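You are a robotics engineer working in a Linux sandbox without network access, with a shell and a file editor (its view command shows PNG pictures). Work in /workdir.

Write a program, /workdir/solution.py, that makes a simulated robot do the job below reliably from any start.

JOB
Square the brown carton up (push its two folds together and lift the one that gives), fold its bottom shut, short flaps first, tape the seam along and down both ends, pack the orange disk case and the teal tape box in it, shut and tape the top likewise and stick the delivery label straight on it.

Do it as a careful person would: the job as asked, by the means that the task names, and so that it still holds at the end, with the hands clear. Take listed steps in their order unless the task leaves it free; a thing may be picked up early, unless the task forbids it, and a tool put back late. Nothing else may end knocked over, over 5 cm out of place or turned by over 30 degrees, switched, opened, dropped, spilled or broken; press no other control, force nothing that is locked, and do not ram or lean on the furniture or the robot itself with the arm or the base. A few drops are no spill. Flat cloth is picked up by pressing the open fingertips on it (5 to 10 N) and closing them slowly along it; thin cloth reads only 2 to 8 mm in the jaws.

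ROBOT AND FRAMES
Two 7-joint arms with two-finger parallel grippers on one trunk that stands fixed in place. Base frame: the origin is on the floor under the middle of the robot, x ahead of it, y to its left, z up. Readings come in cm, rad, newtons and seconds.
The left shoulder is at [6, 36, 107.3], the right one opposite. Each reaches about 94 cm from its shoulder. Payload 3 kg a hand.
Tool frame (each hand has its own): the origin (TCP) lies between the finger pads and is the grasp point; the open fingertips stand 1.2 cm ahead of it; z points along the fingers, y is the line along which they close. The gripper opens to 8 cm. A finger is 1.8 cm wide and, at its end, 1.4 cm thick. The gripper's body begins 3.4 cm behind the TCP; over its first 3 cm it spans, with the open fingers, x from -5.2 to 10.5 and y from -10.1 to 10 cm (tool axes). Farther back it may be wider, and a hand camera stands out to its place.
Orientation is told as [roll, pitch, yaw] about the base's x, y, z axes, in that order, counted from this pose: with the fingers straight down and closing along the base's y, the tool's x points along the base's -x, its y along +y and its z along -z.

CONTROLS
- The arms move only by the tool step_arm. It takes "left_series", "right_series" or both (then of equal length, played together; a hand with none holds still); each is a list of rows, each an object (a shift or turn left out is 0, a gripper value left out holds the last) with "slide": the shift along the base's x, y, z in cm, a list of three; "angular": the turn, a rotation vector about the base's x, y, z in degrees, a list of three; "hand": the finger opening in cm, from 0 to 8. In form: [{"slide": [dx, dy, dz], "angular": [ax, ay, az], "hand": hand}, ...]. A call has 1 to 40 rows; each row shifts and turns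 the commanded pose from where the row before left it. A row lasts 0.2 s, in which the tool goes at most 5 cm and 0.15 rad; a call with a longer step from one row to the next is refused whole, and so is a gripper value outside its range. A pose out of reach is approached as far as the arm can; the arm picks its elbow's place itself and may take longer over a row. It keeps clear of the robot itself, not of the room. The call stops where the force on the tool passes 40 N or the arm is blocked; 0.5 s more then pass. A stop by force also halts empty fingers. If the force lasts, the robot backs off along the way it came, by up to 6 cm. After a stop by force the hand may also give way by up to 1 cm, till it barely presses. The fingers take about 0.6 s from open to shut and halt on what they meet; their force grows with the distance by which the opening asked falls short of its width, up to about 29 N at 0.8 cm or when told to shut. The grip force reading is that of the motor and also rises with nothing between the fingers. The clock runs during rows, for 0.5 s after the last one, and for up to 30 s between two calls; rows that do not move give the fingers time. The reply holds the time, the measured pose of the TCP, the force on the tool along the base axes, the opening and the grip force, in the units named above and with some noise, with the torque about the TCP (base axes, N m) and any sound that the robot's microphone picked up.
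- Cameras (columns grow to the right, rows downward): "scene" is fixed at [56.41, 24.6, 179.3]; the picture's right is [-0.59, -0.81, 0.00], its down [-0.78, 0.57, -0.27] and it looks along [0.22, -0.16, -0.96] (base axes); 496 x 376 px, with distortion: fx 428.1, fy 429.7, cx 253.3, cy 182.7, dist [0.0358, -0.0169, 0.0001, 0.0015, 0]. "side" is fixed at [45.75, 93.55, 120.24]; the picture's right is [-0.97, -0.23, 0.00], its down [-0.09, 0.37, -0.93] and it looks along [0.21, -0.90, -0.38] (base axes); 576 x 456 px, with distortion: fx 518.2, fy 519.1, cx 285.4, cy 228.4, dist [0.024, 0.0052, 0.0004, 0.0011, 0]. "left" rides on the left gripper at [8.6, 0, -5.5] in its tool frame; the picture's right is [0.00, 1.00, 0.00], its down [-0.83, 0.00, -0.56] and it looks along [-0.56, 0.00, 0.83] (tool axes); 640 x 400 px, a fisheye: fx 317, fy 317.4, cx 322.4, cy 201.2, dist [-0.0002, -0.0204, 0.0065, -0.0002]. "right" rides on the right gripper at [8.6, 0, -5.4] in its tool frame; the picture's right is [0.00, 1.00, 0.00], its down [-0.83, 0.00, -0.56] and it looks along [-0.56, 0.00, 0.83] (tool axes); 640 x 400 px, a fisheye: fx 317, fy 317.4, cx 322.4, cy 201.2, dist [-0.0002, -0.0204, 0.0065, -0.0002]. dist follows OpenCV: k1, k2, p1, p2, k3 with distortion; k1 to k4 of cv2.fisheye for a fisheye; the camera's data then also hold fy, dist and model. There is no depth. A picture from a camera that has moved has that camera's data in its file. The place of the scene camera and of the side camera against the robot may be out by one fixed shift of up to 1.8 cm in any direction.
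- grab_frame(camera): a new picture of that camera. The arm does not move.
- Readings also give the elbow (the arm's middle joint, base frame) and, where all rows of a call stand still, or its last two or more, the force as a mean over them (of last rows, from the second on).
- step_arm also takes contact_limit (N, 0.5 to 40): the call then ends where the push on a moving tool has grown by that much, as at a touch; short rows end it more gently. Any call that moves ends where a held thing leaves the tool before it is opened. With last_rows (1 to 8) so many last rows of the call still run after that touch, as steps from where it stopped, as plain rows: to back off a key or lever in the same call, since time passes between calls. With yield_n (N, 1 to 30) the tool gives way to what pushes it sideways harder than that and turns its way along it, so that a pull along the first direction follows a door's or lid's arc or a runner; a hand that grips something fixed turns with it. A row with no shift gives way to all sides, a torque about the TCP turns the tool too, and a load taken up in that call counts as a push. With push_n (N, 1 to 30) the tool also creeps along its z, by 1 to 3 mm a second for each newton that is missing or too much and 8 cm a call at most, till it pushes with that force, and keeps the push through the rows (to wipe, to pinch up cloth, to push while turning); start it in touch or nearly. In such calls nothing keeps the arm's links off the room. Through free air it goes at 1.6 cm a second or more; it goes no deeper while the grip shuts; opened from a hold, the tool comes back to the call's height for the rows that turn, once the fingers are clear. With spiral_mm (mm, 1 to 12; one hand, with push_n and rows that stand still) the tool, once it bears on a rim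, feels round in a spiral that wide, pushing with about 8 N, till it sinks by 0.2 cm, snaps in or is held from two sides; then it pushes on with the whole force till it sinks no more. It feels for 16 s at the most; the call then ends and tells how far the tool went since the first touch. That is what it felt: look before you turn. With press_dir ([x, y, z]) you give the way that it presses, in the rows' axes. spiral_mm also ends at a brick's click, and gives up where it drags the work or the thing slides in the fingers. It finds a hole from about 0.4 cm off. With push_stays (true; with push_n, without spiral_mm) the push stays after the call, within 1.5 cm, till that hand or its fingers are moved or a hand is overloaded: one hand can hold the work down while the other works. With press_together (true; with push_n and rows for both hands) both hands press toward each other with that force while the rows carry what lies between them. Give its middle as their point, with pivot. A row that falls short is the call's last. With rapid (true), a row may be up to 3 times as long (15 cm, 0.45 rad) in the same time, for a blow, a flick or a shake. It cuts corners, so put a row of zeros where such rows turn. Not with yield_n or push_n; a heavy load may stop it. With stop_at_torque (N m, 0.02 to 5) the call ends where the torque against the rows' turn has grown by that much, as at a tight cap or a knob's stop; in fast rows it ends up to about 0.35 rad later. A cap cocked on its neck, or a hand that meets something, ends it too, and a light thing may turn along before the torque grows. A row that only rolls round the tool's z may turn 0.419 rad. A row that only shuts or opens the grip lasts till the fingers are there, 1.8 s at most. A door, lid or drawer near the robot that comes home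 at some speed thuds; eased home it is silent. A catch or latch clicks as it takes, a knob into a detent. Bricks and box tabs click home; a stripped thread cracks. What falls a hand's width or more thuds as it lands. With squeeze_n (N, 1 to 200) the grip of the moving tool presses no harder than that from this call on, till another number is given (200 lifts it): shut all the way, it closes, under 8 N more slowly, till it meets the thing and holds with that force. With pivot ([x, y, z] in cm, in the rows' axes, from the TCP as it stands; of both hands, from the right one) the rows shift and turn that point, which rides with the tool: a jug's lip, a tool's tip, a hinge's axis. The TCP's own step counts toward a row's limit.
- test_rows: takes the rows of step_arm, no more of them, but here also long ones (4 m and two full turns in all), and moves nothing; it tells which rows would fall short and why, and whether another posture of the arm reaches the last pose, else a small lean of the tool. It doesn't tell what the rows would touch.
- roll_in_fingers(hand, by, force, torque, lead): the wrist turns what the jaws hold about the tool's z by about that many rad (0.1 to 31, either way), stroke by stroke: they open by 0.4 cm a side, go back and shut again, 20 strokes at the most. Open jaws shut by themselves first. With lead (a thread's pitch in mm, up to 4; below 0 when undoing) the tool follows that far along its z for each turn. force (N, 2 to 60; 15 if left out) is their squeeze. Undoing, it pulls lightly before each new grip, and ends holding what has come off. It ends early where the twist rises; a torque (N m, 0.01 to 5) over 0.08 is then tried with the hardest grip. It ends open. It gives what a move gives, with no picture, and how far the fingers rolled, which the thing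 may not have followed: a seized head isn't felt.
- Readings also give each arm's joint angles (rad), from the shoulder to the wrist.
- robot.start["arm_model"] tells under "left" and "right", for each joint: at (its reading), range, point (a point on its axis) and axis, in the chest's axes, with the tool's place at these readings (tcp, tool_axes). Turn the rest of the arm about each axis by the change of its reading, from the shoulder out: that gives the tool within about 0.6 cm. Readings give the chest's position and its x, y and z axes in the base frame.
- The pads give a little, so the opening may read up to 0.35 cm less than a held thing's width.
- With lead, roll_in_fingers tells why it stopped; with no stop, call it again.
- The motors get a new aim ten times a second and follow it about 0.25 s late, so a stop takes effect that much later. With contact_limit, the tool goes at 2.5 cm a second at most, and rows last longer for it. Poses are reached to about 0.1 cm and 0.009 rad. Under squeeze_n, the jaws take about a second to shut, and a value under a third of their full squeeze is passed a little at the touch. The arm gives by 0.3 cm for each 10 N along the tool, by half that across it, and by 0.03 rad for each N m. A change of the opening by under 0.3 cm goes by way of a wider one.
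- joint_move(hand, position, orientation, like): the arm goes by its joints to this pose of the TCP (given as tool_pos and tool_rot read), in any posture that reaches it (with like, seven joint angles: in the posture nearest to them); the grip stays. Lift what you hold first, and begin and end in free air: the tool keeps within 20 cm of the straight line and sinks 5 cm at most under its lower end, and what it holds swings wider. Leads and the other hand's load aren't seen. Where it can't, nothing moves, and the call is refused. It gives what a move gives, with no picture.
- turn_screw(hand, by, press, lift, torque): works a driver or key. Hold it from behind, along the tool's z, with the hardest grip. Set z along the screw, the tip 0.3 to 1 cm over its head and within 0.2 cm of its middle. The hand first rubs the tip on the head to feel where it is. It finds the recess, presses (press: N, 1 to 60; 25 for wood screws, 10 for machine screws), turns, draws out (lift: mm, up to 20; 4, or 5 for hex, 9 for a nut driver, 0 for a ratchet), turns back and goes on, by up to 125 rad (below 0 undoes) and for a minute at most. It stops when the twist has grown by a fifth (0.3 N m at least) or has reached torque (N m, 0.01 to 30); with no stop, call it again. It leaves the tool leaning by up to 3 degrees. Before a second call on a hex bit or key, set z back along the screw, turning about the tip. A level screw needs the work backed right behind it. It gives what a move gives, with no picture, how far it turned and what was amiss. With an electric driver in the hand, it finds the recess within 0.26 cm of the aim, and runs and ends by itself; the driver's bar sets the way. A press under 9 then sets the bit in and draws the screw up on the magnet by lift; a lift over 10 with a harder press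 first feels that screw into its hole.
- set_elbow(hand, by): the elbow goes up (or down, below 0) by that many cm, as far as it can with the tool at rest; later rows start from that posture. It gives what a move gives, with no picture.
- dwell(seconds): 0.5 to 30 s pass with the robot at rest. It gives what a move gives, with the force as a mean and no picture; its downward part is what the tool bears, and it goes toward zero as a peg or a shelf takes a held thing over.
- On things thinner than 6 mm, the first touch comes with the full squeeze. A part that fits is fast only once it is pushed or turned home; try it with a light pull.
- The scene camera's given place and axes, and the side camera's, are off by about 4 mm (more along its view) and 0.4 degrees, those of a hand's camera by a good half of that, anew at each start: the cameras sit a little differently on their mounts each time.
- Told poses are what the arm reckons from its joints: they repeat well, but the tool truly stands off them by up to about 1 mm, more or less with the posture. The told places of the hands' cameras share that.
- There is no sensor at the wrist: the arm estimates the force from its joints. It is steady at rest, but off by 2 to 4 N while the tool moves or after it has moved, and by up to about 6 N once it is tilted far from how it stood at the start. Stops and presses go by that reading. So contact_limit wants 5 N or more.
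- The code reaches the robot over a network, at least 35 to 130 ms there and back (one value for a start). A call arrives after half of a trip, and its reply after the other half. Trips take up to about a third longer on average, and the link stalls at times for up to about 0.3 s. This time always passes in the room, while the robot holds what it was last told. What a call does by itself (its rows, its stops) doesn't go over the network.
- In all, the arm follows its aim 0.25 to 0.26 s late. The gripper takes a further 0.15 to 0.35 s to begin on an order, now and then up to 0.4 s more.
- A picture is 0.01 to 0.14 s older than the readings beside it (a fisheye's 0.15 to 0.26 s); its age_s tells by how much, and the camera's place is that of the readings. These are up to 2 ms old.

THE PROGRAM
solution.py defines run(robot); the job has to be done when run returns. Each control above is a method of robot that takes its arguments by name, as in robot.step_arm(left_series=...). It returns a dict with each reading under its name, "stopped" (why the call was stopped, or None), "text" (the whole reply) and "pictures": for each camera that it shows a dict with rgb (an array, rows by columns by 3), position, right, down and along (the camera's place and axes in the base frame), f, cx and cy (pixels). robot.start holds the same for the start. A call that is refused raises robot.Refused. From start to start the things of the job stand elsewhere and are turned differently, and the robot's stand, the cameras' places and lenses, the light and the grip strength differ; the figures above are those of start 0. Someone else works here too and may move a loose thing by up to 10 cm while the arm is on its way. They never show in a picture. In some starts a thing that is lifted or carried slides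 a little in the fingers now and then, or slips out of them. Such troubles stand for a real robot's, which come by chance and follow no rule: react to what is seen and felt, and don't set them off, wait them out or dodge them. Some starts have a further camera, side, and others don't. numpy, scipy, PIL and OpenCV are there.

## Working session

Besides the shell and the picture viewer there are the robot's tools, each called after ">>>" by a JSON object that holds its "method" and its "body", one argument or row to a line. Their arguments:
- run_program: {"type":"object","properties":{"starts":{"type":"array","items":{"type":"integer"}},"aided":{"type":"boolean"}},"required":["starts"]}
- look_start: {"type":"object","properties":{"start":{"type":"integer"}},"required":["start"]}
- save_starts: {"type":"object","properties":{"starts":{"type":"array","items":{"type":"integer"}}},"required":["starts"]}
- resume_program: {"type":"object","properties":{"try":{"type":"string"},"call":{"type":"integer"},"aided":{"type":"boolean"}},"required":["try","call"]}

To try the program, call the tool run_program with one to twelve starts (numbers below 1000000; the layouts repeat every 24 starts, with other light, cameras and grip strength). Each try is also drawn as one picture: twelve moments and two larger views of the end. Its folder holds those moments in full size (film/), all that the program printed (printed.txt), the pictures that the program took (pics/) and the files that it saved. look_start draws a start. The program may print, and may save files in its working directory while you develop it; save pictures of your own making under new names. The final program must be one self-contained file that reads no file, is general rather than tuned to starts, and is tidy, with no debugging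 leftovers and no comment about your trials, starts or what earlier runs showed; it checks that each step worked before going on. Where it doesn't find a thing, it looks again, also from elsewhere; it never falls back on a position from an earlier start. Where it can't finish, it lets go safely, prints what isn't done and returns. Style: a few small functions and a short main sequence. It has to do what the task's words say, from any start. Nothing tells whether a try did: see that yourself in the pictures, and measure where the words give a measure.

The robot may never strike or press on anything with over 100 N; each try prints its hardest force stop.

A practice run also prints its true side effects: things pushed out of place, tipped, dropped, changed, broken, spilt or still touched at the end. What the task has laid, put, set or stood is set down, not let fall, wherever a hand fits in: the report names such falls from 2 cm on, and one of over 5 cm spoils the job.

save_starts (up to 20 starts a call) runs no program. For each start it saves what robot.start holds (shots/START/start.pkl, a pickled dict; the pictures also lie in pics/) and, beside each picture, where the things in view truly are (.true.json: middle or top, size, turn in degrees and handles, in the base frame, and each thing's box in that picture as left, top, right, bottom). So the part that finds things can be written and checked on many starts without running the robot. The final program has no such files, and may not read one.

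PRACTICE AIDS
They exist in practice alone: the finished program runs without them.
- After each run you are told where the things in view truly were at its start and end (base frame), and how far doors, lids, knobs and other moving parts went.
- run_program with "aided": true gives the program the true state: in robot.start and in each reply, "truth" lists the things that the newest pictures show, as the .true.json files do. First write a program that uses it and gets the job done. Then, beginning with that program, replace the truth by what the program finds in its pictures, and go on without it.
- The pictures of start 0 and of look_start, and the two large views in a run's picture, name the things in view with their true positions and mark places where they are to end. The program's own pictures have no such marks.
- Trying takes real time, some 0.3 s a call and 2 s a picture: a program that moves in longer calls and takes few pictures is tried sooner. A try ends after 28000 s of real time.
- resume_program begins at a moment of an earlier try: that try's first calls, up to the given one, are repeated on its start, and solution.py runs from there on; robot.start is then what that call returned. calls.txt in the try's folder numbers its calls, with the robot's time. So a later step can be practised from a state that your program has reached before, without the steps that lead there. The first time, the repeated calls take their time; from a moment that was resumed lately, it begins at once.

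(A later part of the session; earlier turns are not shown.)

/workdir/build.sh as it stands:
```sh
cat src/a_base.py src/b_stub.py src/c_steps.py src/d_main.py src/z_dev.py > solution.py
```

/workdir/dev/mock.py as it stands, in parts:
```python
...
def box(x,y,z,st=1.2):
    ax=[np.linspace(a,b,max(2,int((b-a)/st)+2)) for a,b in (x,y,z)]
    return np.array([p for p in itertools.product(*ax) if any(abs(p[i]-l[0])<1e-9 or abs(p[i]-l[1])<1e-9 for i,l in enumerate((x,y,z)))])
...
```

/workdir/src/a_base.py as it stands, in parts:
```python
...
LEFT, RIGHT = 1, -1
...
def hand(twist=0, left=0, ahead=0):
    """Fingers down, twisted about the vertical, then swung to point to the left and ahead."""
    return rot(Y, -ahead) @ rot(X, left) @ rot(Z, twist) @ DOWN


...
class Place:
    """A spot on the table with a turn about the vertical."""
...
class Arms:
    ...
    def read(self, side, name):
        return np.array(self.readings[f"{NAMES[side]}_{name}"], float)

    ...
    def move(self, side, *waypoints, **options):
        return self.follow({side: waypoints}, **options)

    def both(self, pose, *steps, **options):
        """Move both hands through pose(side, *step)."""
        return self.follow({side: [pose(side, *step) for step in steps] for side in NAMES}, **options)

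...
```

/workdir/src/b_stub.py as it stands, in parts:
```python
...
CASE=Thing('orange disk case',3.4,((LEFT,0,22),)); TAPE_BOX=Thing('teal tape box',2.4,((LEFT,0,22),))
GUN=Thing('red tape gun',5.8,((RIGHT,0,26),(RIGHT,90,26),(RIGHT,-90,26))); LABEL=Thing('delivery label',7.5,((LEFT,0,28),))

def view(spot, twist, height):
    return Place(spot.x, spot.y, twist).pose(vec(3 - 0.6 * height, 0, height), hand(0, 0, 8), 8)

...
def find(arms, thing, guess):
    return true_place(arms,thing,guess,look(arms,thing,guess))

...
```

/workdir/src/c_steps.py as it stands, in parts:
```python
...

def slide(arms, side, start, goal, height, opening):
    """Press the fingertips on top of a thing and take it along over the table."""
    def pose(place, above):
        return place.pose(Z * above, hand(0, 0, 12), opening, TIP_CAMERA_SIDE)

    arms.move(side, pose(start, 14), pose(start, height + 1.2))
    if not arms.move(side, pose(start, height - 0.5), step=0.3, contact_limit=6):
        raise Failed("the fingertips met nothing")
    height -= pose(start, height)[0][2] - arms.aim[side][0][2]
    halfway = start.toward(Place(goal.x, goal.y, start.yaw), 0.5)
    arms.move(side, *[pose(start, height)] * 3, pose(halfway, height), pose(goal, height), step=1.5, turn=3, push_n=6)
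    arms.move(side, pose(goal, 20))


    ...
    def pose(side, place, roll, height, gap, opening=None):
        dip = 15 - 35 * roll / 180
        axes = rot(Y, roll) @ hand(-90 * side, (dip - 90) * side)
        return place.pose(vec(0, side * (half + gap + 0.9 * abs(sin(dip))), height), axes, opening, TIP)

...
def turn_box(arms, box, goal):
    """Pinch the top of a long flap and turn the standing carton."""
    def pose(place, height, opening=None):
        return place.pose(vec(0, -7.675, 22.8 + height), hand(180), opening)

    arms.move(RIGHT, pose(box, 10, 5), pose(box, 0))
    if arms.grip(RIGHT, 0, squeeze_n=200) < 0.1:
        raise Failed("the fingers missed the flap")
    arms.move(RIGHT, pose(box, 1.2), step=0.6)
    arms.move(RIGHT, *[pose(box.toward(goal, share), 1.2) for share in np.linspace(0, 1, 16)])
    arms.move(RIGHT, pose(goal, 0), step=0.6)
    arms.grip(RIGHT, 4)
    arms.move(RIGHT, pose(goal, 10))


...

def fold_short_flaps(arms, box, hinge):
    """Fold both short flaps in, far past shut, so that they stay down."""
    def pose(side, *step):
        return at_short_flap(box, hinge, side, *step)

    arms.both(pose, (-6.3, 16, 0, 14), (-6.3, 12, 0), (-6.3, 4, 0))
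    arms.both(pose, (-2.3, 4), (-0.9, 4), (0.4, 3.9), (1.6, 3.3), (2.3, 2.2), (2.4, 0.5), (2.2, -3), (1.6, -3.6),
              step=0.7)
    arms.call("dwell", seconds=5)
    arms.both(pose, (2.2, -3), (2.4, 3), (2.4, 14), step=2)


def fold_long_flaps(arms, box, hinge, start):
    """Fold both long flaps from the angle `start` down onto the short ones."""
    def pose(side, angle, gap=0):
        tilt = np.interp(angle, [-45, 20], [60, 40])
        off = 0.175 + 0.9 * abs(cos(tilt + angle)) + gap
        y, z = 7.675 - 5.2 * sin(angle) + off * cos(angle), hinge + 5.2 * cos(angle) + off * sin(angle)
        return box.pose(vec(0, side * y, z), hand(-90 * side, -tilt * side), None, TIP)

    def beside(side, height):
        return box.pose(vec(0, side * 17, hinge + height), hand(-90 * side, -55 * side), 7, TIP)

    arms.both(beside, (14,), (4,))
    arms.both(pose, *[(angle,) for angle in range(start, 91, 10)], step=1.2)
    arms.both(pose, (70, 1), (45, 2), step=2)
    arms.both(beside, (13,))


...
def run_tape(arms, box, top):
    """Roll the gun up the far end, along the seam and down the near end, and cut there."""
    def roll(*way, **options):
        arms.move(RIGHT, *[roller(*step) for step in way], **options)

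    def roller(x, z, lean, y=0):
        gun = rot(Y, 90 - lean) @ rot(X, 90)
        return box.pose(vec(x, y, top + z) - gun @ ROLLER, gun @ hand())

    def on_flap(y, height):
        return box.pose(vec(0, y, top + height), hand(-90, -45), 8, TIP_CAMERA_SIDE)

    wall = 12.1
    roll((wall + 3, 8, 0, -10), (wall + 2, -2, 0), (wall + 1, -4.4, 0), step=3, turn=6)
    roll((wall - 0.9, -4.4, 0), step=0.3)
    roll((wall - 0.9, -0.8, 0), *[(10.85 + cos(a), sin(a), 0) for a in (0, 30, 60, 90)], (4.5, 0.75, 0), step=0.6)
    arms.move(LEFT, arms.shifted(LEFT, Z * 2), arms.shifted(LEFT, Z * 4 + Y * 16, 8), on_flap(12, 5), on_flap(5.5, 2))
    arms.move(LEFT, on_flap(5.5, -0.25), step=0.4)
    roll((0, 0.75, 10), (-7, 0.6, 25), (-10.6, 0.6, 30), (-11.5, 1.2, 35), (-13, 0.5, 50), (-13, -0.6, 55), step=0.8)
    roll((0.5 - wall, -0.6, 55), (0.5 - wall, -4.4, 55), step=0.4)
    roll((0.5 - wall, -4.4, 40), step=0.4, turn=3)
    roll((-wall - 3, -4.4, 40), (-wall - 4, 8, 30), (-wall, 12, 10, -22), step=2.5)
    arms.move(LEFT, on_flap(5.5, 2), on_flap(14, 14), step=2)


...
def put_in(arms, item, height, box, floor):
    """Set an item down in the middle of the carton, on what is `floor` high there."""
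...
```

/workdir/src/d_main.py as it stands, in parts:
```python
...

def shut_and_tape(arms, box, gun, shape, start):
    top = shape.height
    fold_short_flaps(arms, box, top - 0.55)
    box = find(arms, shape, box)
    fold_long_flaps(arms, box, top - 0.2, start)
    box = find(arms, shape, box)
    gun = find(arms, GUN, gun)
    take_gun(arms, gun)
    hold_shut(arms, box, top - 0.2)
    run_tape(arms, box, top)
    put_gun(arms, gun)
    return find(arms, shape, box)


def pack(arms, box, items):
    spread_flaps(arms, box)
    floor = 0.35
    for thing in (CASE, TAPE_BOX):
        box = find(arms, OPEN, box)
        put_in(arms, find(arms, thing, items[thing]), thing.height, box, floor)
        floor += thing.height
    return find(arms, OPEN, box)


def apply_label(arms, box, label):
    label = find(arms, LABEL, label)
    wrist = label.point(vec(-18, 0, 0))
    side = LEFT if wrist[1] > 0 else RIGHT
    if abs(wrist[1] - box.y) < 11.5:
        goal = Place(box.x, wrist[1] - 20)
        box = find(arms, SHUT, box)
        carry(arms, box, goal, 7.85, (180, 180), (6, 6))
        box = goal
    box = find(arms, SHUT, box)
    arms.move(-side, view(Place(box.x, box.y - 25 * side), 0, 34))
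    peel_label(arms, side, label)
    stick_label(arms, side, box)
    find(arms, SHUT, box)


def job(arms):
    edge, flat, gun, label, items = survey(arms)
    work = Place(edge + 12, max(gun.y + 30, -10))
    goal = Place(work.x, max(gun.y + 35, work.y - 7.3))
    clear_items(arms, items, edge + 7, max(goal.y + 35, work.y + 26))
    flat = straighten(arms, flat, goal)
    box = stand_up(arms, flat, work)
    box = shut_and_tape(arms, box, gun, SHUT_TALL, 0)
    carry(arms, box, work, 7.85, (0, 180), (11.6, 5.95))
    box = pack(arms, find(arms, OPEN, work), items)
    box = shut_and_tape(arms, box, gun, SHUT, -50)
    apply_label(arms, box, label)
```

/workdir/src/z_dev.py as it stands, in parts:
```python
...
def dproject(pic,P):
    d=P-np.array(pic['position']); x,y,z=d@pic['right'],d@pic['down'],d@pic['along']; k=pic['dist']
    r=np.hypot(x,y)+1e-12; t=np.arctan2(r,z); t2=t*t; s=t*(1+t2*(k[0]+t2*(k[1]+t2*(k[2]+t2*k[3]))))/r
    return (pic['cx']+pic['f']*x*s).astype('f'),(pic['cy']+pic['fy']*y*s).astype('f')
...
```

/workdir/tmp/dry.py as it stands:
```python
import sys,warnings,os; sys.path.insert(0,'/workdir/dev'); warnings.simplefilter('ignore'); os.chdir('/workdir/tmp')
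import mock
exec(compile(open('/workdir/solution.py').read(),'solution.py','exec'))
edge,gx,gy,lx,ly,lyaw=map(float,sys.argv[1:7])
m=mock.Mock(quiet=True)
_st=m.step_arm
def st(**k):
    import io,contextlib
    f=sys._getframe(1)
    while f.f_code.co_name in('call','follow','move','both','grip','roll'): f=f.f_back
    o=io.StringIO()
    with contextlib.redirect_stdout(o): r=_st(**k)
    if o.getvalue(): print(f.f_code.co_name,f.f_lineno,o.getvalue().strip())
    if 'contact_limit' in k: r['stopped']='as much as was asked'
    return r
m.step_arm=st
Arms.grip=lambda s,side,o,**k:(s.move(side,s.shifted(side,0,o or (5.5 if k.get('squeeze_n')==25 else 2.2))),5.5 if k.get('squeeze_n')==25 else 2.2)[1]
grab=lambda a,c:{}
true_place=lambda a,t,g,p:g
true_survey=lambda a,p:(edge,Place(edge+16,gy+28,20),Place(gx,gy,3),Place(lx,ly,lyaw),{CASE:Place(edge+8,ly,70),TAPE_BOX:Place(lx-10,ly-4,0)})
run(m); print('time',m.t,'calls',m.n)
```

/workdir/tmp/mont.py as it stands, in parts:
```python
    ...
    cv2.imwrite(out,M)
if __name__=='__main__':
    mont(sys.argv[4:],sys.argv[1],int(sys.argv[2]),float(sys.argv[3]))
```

```bash
cd /workdir; python3 - <<'E'
import re
def sub(f,a,b):
    s=open(f).read(); assert a in s,(f,a); open(f,'w').write(s.replace(a,b))
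c='src/c_steps.py'; d='src/d_main.py'; b='src/b_stub.py'
sub(c,'''def slide(arms, side, start''','''def make_room(arms, side, place):
    """Take one hand aside so that the other can work at the place."""
    arms.move(side, Place(52, side * max(30, side * place.y + 32)).pose(Z * 34, hand()))


def slide(arms, side, start''')
sub(c,'''    arms.move(side, pose(start, 14), pose(start, height + 1.2))''','''    make_room(arms, -side, goal)
    arms.move(side, pose(start, 14), pose(start, height + 1.2))''')
sub(c,'''    arms.move(RIGHT, pose(box, 10, 5), pose(box, 0))''','''    make_room(arms, LEFT, box)
    arms.move(RIGHT, pose(box, 10, 5), pose(box, 0))''')
sub(c,'def fold_short_flaps(arms, box, hinge):','def fold_short_flaps(arms, box, hinge, spread):')
sub(c,'''    arms.both(pose, (-6.3, 16, 0, 14), (-6.3, 12, 0), (-6.3, 4, 0))''','''    outside = -6.3 if spread else -3.5
    arms.both(pose, (outside, 15, 0, 14), (outside, 12, 0), (outside, 4, 0))''')
sub(c,'''def fold_long_flaps(arms, box, hinge, start):
    """Fold both long flaps from the angle `start` down onto the short ones."""''','''def fold_long_flaps(arms, box, hinge, spread):
    """Fold both long flaps down onto the short ones."""''')
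sub(c,'range(start, 91, 10)','range(-50 if spread else -20, 91, 10)')
sub(c,'(2.2, -3), (2.4, 3), (2.4, 14), step=2)','(2.2, -3), (2.4, 3), (2.4, 13), (2.4, 15, 8, 10), step=2)')
sub(d,'def shut_and_tape(arms, box, gun, shape, start):','def shut_and_tape(arms, box, gun, shape, spread):')
sub(d,'top - 0.55)','top - 0.55, spread)'); sub(d,'top - 0.2, start)','top - 0.2, spread)')
sub(d,'SHUT_TALL, 0)','SHUT_TALL, spread=False)'); sub(d,'SHUT, -50)','SHUT, spread=True)')
sub(d,'Place(edge + 12, max','Place(max(edge + 11.5, 65), max')
sub(d,'''        put_in(arms, find''','''        make_room(arms, RIGHT, box)
        put_in(arms, find''')
sub(d,'arms.move(-side, view(Place(box.x, box.y - 25 * side), 0, 34))','make_room(arms, -side, box)')
sub(d,'''    gun = find(arms, GUN, gun)
''','''    make_room(arms, LEFT, box)
    gun = find(arms, GUN, gun)
''')
sub(b,'((RIGHT,0,26),(RIGHT,90,26),(RIGHT,-90,26))','((RIGHT,0,26),(RIGHT,45,20))')
E
sh build.sh; (python3 tmp/dry.py 52 68 -61 89.6 -5.3 20 > tmp/d1.txt 2>&1 &  python3 tmp/dry.py 56 82 -34 92.5 28.5 9 > tmp/d2.txt 2>&1; wait); cat tmp/d1.txt; echo; cat tmp/d2.txt
```

```text
slide 206 !! 10 rows 7 gap 12.1 | l margin 0.25 j2 err 3.3 low 79.0
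FAILED a hand fell short of its pose ['job:504', 'clear_items:436', 'slide:206', 'move:148', 'follow:144'] [0.59, 1.48, -0.1, 0.38, -0.01, 1.11, 0.6] [0.2, -0.27, -0.07, 2.31, -0.02, 1.1, 0.15]
time 24.700000000000003 calls 10

run_tape 369 !! 64 rows 28 gap 11.1 | r margin 0.19 j4 err 0.6 low 101.8
run_tape 369 !! 136 rows 28 gap 8.9 | r margin 0.03 j1 err 0.0 low 94.4
DONE []
time 521.9000000000003 calls 189
```

```bash
cd /workdir; sed -i 's/roll((wall + 3, 8, 0, -10), (wall + 2, -2, 0), (wall + 1, -4.4, 0), step=3, turn=6)/roll((wall + 2, 2, 0, -15), (wall + 2, -2, 0), (wall + 1, -4.4, 0), step=3, turn=6)/' src/c_steps.py; sh build.sh
```

```text
(no output)
```

>>> {"method": "run_program", "body": {
  "starts": [1,6,7],
  "aided": true
}}

```text
start 1: the program ran to its end; ended at 58 s after 30 calls; force stops 0; side effects: delivery back is still touched; picture: runs/027_start1/film.png
truly, at the start (base frame, cm): brown carton middle [70.5, 6.5, 75.2], turned -90.0 degrees; orange disk case middle [57.6, 32.0, 76.7], turned -157.0 degrees; brown carton inside top [66.3, 6.5, 82.8], turned -90.0 degrees; teal tape box middle [69.7, 31.3, 76.2], turned 49.0 degrees; delivery label middle [89.5, 27.5, 82.5], turned -90.0 degrees; brown carton back bottom flap middle [61.9, -8.5, 76.1], turned to 0.0 degrees (shut 90.0, open 0.0); brown carton right bottom flap middle [62.3, -11.5, 75.4], turned to -0.0 degrees (shut 90.0, open 0.0); brown carton back wall middle [70.5, -8.5, 76.1], turned to 178.0 degrees (shut 90.0, open 0.0); red tape gun middle [75.4, -28.6, 77.9], turned 2.0 degrees; brown carton back top flap middle [79.1, -8.5, 76.1], turned to 0.0 degrees (shut 90.0, open 0.0); brown carton front bottom flap middle [61.9, 6.5, 75.2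], turned to 0.0 degrees (shut 90.0, open 0.0); brown carton left bottom flap middle [62.3, 9.5, 75.8], turned to 0.0 degrees (shut 90.0, open 0.0); brown carton left wall middle [70.5, 9.5, 75.8], turned to 2.0 degrees (shut 90.0, open 0.0); brown carton front top flap middle [79.1, 6.5, 75.2], turned to 0.0 degrees (shut 90.0, open 0.0); brown carton left top flap middle [78.7, 9.5, 75.8], turned to 0.0 degrees (shut 90.0, open 0.0)
truly, at the end (base frame, cm): brown carton middle [67.6, 24.7, 75.2], turned -88.0 degrees; orange disk case middle [58.8, 83.0, 76.7], turned -157.0 degrees; brown carton inside top [63.4, 24.6, 82.8], turned -88.0 degrees; teal tape box middle [58.9, 69.9, 76.2], turned 49.0 degrees; delivery label middle [89.5, 27.5, 82.5], turned -90.0 degrees; brown carton left wall middle [67.5, 27.7, 75.8], turned to 2.0 degrees (shut 90.0, open 0.0); brown carton back wall middle [68.0, 9.7, 76.1], turned to 178.0 degrees (shut 90.0, open 0.0); brown carton front top flap middle [76.3, 24.9, 75.2], turned to 0.1 degrees (shut 90.0, open 0.0); brown carton front bottom flap middle [59.0, 24.5, 75.2], turned to 0.1 degrees (shut 90.0, open 0.0); brown carton left top flap middle [75.8, 27.9, 75.8], turned to 0.0 degrees (shut 90.0, open 0.0); brown carton left bottom flap middle [59.3, 27.5, 75.8], turned to 0.0 degrees (shut 90.0, open 0.0); brown carton back top flap middle [76.7, 10.0, 76.1], turned to 0.0 degrees (shut 90.0, open 0.0); brown carton back bottom flap middle [59.4, 9.5, 76.1], turned to 0.0 degrees (shut 90.0, open 0.0); brown carton right bottom flap middle [59.9, 6.5, 75.4], turned to -0.0 degrees (shut 90.0, open 0.0); label feeder middle [92.1, 27.5, 78.7], turned -90.0 degrees; yellow t-shirt middle [73.3, 78.0, 78.0], its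 own corners (two of the hem, then the upper outer ends) [[65.6, 80.1, 75.2], [72.2, 75.1, 75.5], [72.1, 69.4, 75.1], [67.8, 86.9, 75.1]], the middle of its top edge [83.2, 75.5, 75.9], 18% lying open
truly, parts that move: brown carton back bottom flap turns from 90 (shut) to 0 (open) degrees: 0 at the start, 0 to 0 on the way, 0 at the end; brown carton right bottom flap turns from 90 (shut) to 0 (open) degrees: -0 at the start, -0 to -0 on the way, -0 at the end; brown carton back wall turns from 90 (shut) to 0 (open) degrees: 178 at the start, 178 to 178 on the way, 178 at the end; brown carton back top flap turns from 90 (shut) to 0 (open) degrees: 0 at the start, 0 to 0 on the way, 0 at the end; brown carton front bottom flap turns from 90 (shut) to 0 (open) degrees: 0 at the start, 0 to 0.1 on the way, 0.1 at the end; brown carton left bottom flap turns from 90 (shut) to 0 (open) degrees: 0 at the start, 0 to 0 on the way, 0 at the end; brown carton left wall turns from 90 (shut) to 0 (open) degrees: 2 at the start, 2 to 2 on the way, 2 at the end; brown carton front top flap turns from 90 (shut) to 0 (open) degrees: 0 at the start, 0 to 0.1 on the way, 0.1 at the end
3s #5 flat: 70.54 6.87 12.7 (guess 0.00 0.00 0.0) z 6.63 th 90.0 
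3s #6 red tape gun: 0.00 0.00 0.0 (guess 0.00 0.00 0.0) NO TRUTH
3s #6 delivery label: 89.50 27.50 0.0 (guess 0.00 0.00 0.0) z 7.5
3s #6 orange disk case: 57.60 32.00 23.0 (guess 0.00 0.00 0.0) z 1.7
3s #6 teal tape box: 69.70 31.30 49.0 (guess 0.00 0.00 0.0) z 1.2
edge 51.8
7s #9 orange disk case: 57.60 32.00 23.0 (guess 57.60 32.00 23.0) z 1.7
27s #17 teal tape box: 69.70 31.30 49.0 (guess 69.70 31.30 49.0) z 1.2
46s #26 flat: 70.50 -1.00 -0.0 (guess 70.54 6.87 12.7) z 0.64 th 2.0 
FAILED a hand fell short of its pose ['job:505', 'straighten:445', 'slide:211', 'move:148', 'follow:144'] [-1.332, 0.016, 0.742, 2.014, -0.014, 1.117, -0.583] [0.778, 1.436, -0.08, 0.522, -0.087, 1.035, 0.808]

start 6: the program ran to its end; ended at 26 s after 14 calls; force stops 1, the hardest at 40 N; side effects: none; picture: runs/027_start6/film.png
truly, at the start (base frame, cm): brown carton middle [63.7, -25.6, 75.2], turned -90.0 degrees; orange disk case middle [63.6, -2.3, 76.7], turned -152.0 degrees; brown carton inside top [59.5, -25.6, 82.8], turned -90.0 degrees; teal tape box middle [78.0, 4.1, 76.2], turned -118.0 degrees; delivery label middle [89.6, -5.3, 82.5], turned -70.0 degrees; brown carton back bottom flap middle [55.2, -40.7, 76.1], turned to 0.0 degrees (shut 90.0, open 0.0); brown carton front bottom flap middle [55.1, -25.7, 75.2], turned to 0.0 degrees (shut 90.0, open 0.0); brown carton left bottom flap middle [55.4, -22.7, 75.8], turned to 0.0 degrees (shut 90.0, open 0.0); brown carton right bottom flap middle [55.6, -43.7, 75.4], turned to -0.0 degrees (shut 90.0, open 0.0); brown carton back wall middle [63.8, -40.6, 76.1], turned to 178.0 degrees (shut 90.0, open 0.0); brown carton left wall middle [63.7, -22.6, 75.8], turned to 2.0 degrees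 (shut 90.0, open 0.0); brown carton right wall middle [63.9, -43.6, 75.4], turned to 2.0 degrees (shut 90.0, open 0.0); brown carton back top flap middle [72.5, -40.5, 76.1], turned to 0.0 degrees (shut 90.0, open 0.0); brown carton front top flap middle [72.4, -25.5, 75.2], turned to 0.0 degrees (shut 90.0, open 0.0); brown carton left top flap middle [71.9, -22.5, 75.8], turned to 0.0 degrees (shut 90.0, open 0.0); brown carton right top flap middle [72.1, -43.5, 75.4], turned to -0.0 degrees (shut 90.0, open 0.0)
truly, at the end (base frame, cm): brown carton middle [63.7, -25.6, 75.2], turned -90.0 degrees; orange disk case middle [60.0, 65.1, 76.7], turned -151.0 degrees; brown carton inside top [59.5, -25.6, 82.8], turned -90.0 degrees; teal tape box middle [78.0, 4.1, 76.2], turned -118.0 degrees; delivery label middle [89.6, -5.3, 82.5], turned -70.0 degrees; yellow t-shirt middle [73.5, 48.3, 78.0], its own corners (two of the hem, then the upper outer ends) [[65.5, 50.9, 75.1], [72.1, 45.2, 75.4], [72.1, 39.4, 75.1], [68.7, 57.7, 75.1]], the middle of its top edge [83.2, 45.4, 75.9], 18% lying open; brown carton left bottom flap middle [55.4, -22.7, 75.8], turned to 0.0 degrees (shut 90.0, open 0.0); brown carton front bottom flap middle [55.1, -25.7, 75.2], turned to 0.0 degrees (shut 90.0, open 0.0); brown carton back bottom flap middle [55.2, -40.7, 76.1], turned to 0.0 degrees (shut 90.0, open 0.0); brown carton left wall middle [63.7, -22.6, 75.8], turned to 2.0 degrees (shut 90.0, open 0.0); brown carton right bottom flap middle [55.6, -43.7, 75.4], turned to -0.0 degrees (shut 90.0, open 0.0); brown carton back wall middle [63.8, -40.6, 76.1], turned to 178.0 degrees (shut 90.0, open 0.0); brown carton right wall middle [63.9, -43.6, 75.4], turned to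 2.0 degrees (shut 90.0, open 0.0); brown carton left top flap middle [71.9, -22.5, 75.8], turned to 0.0 degrees (shut 90.0, open 0.0); brown carton front top flap middle [72.4, -25.5, 75.2], turned to 0.0 degrees (shut 90.0, open 0.0); brown carton back top flap middle [72.5, -40.5, 76.1], turned to 0.0 degrees (shut 90.0, open 0.0)
truly, parts that move: brown carton back bottom flap turns from 90 (shut) to 0 (open) degrees: 0 at the start, 0 to 0 on the way, 0 at the end; brown carton front bottom flap turns from 90 (shut) to 0 (open) degrees: 0 at the start, 0 to 0 on the way, 0 at the end; brown carton left bottom flap turns from 90 (shut) to 0 (open) degrees: 0 at the start, 0 to 0 on the way, 0 at the end; brown carton right bottom flap turns from 90 (shut) to 0 (open) degrees: -0 at the start, -0 to -0 on the way, -0 at the end; brown carton back wall turns from 90 (shut) to 0 (open) degrees: 178 at the start, 178 to 178 on the way, 178 at the end; brown carton left wall turns from 90 (shut) to 0 (open) degrees: 2 at the start, 2 to 2 on the way, 2 at the end; brown carton right wall turns from 90 (shut) to 0 (open) degrees: 2 at the start, 2 to 2 on the way, 2 at the end; brown carton back top flap turns from 90 (shut) to 0 (open) degrees: 0 at the start, 0 to 0 on the way, 0 at the end
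4s #5 flat: 63.75 -33.10 0.5 (guess 0.00 0.00 0.0) z 0.62 th 2.0 
4s #6 red tape gun: 0.00 0.00 0.0 (guess 0.00 0.00 0.0) NO TRUTH
4s #6 delivery label: 89.60 -5.30 20.0 (guess 0.00 0.00 0.0) z 7.5
4s #6 orange disk case: 63.60 -2.30 28.0 (guess 0.00 0.00 0.0) z 1.7
4s #6 teal tape box: 78.00 4.10 62.0 (guess 0.00 0.00 0.0) z 1.2
edge 51.8
9s #9 orange disk case: 63.60 -2.30 28.0 (guess 63.60 -2.30 28.0) z 1.7
   STOP slide 211 stopped in row 12 (left hand): the force on the tool passed its limit at 40 N (the readings are from after the stop); the commanded pose is now the me
FAILED stopped in row 12 (left hand): the force on the tool passed its limit at 40 N (the readings are from after the stop); the commanded pose is now the measured one ['job:504', 'clear_items:436', 'slide:211', 'move:148', 'follow:144'] [-1.114, 0.721, 0.557, 2.014, -0.618, 0.387, -0.147] [0.038, -0.267, 0.086, 2.313, 0.023, 1.094, 0.113]

start 7: the program ran to its end; ended at 12 s after 12 calls; force stops 0; side effects: none; picture: runs/027_start7/film.png
truly, at the start (base frame, cm): brown carton middle [74.8, -3.1, 75.2], turned -101.0 degrees; orange disk case middle [80.4, 36.3, 76.7], turned 29.0 degrees; brown carton inside top [70.7, -2.3, 82.8], turned -101.0 degrees; teal tape box middle [67.7, 19.4, 76.2], turned -76.0 degrees; delivery label middle [92.5, 28.5, 82.5], turned -81.0 degrees; brown carton back bottom flap middle [63.4, -16.1, 76.1], turned to 0.0 degrees (shut 90.0, open 0.0); brown carton right bottom flap middle [63.2, -19.1, 75.4], turned to -0.0 degrees (shut 90.0, open 0.0); brown carton front bottom flap middle [66.4, -1.4, 75.2], turned to 0.0 degrees (shut 90.0, open 0.0); brown carton back wall middle [71.9, -17.8, 76.1], turned to 178.0 degrees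 (shut 90.0, open 0.0); brown carton left bottom flap middle [67.4, 1.5, 75.8], turned to 0.0 degrees (shut 90.0, open 0.0); brown carton left wall middle [75.4, -0.2, 75.8], turned to 2.0 degrees (shut 90.0, open 0.0); brown carton back top flap middle [80.3, -19.5, 76.1], turned to 0.0 degrees (shut 90.0, open 0.0); brown carton front top flap middle [83.3, -4.8, 75.2], turned to 0.0 degrees (shut 90.0, open 0.0); brown carton left top flap middle [83.5, -1.8, 75.8], turned to 0.0 degrees (shut 90.0, open 0.0); red tape gun middle [86.8, -32.6, 77.9], turned 0.0 degrees
truly, at the end (base frame, cm): brown carton middle [74.8, -3.1, 75.2], turned -101.0 degrees; orange disk case middle [81.3, 45.6, 76.7], turned 37.0 degrees; brown carton inside top [70.7, -2.3, 82.8], turned -101.0 degrees; teal tape box middle [67.7, 19.4, 76.2], turned -76.0 degrees; delivery label middle [92.5, 28.5, 82.5], turned -81.0 degrees; label feeder middle [95.1, 28.9, 78.7], turned -81.0 degrees; yellow t-shirt middle [78.3, 73.0, 78.0], its own corners (two of the hem, then the upper outer ends) [[70.6, 75.1, 75.2], [77.2, 70.1, 75.5], [77.1, 64.4, 75.1], [72.8, 81.9, 75.1]], the middle of its top edge [88.2, 70.5, 75.9], 18% lying open; brown carton right bottom flap middle [63.2, -19.1, 75.4], turned to -0.0 degrees (shut 90.0, open 0.0); brown carton left wall middle [75.4, -0.2, 75.8], turned to 2.0 degrees (shut 90.0, open 0.0); brown carton back bottom flap middle [63.4, -16.1, 76.1], turned to 0.0 degrees (shut 90.0, open 0.0); brown carton left bottom flap middle [67.4, 1.5, 75.8], turned to 0.0 degrees (shut 90.0, open 0.0); brown carton left top flap middle [83.5, -1.8, 75.8], turned to 0.0 degrees (shut 90.0, open 0.0); brown carton back wall middle [71.9, -17.8, 76.1], turned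 to 178.0 degrees (shut 90.0, open 0.0); brown carton front bottom flap middle [66.4, -1.4, 75.2], turned to 0.0 degrees (shut 90.0, open 0.0); brown carton front top flap middle [83.3, -4.8, 75.2], turned to 0.0 degrees (shut 90.0, open 0.0); brown carton back top flap middle [80.3, -19.5, 76.1], turned to 0.0 degrees (shut 90.0, open 0.0)
truly, parts that move: brown carton back bottom flap turns from 90 (shut) to 0 (open) degrees: 0 at the start, 0 to 0 on the way, 0 at the end; brown carton right bottom flap turns from 90 (shut) to 0 (open) degrees: -0 at the start, -0 to -0 on the way, -0 at the end; brown carton front bottom flap turns from 90 (shut) to 0 (open) degrees: 0 at the start, 0 to 0 on the way, 0 at the end; brown carton back wall turns from 90 (shut) to 0 (open) degrees: 178 at the start, 178 to 178 on the way, 178 at the end; brown carton left bottom flap turns from 90 (shut) to 0 (open) degrees: 0 at the start, 0 to 0 on the way, 0 at the end; brown carton left wall turns from 90 (shut) to 0 (open) degrees: 2 at the start, 2 to 2 on the way, 2 at the end; brown carton back top flap turns from 90 (shut) to 0 (open) degrees: 0 at the start, 0 to 0 on the way, 0 at the end; brown carton front top flap turns from 90 (shut) to 0 (open) degrees: 0 at the start, 0 to 0 on the way, 0 at the end
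3s #5 flat: 70.81 -10.44 1.8 (guess 0.00 0.00 0.0) z 4.21 th 90.0 
3s #6 red tape gun: 0.00 0.00 0.0 (guess 0.00 0.00 0.0) NO TRUTH
3s #6 delivery label: 92.50 28.50 9.0 (guess 0.00 0.00 0.0) z 7.5
3s #6 orange disk case: 80.40 36.30 29.0 (guess 0.00 0.00 0.0) z 1.7
3s #6 teal tape box: 67.70 19.40 -76.0 (guess 0.00 0.00 0.0) z 1.2
edge 56.8
7s #9 orange disk case: 80.40 36.30 29.0 (guess 80.40 36.30 29.0) z 1.7
FAILED the fingertips met nothing ['job:504', 'clear_items:436', 'slide:208'] [-0.04, 0.908, 0.042, 1.485, -0.052, 0.541, 0.021] [0.209, -0.265, -0.075, 2.311, -0.021, 1.098, 0.143]
```

```bash
cd /workdir; cat > tmp/looks.py <<'E'
import pickle,cv2,numpy as np,sys
def load(f):
    pics,ex=pickle.load(open(f,'rb'))
    for p in pics:
        p['rgb']=cv2.imdecode(p['rgb'],1)
        for k in('position','right','down','along'): p[k]=np.array(p[k],float)
    return pics,ex
def sheet(out,ims,cols,scale):
    ims=[cv2.resize(i,None,fx=scale,fy=scale,interpolation=cv2.INTER_AREA) for i in ims]
    h=max(i.shape[0] for i in ims); w=max(i.shape[1] for i in ims)
    S=np.zeros((h*((len(ims)+cols-1)//cols),w*cols,3),np.uint8)
    for k,i in enumerate(ims): S[k//cols*h:k//cols*h+i.shape[0],k%cols*w:k%cols*w+i.shape[1]]=i
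    cv2.imwrite(out,S)
if __name__=='__main__':
    ims=[]
    for f in sys.argv[4:]:
        for p in load(f)[0]:
            if p['cam'] in('left','right'):
                i=p['rgb'][::-1,::-1,::-1].copy(); cv2.putText(i,f[5:]+' '+p['cam'],(3,392),0,0.55,(0,255,255),2); ims.append(i)
    sheet(sys.argv[1],ims,int(sys.argv[2]),float(sys.argv[3]))
E
python3 tmp/looks.py tmp/a.png 2 1 runs/027_start{1,6,7}/look01*; python3 tmp/looks.py tmp/b.png 2 1 runs/027_start1/look0{2,3,4}*
```

```text
(no output)
```

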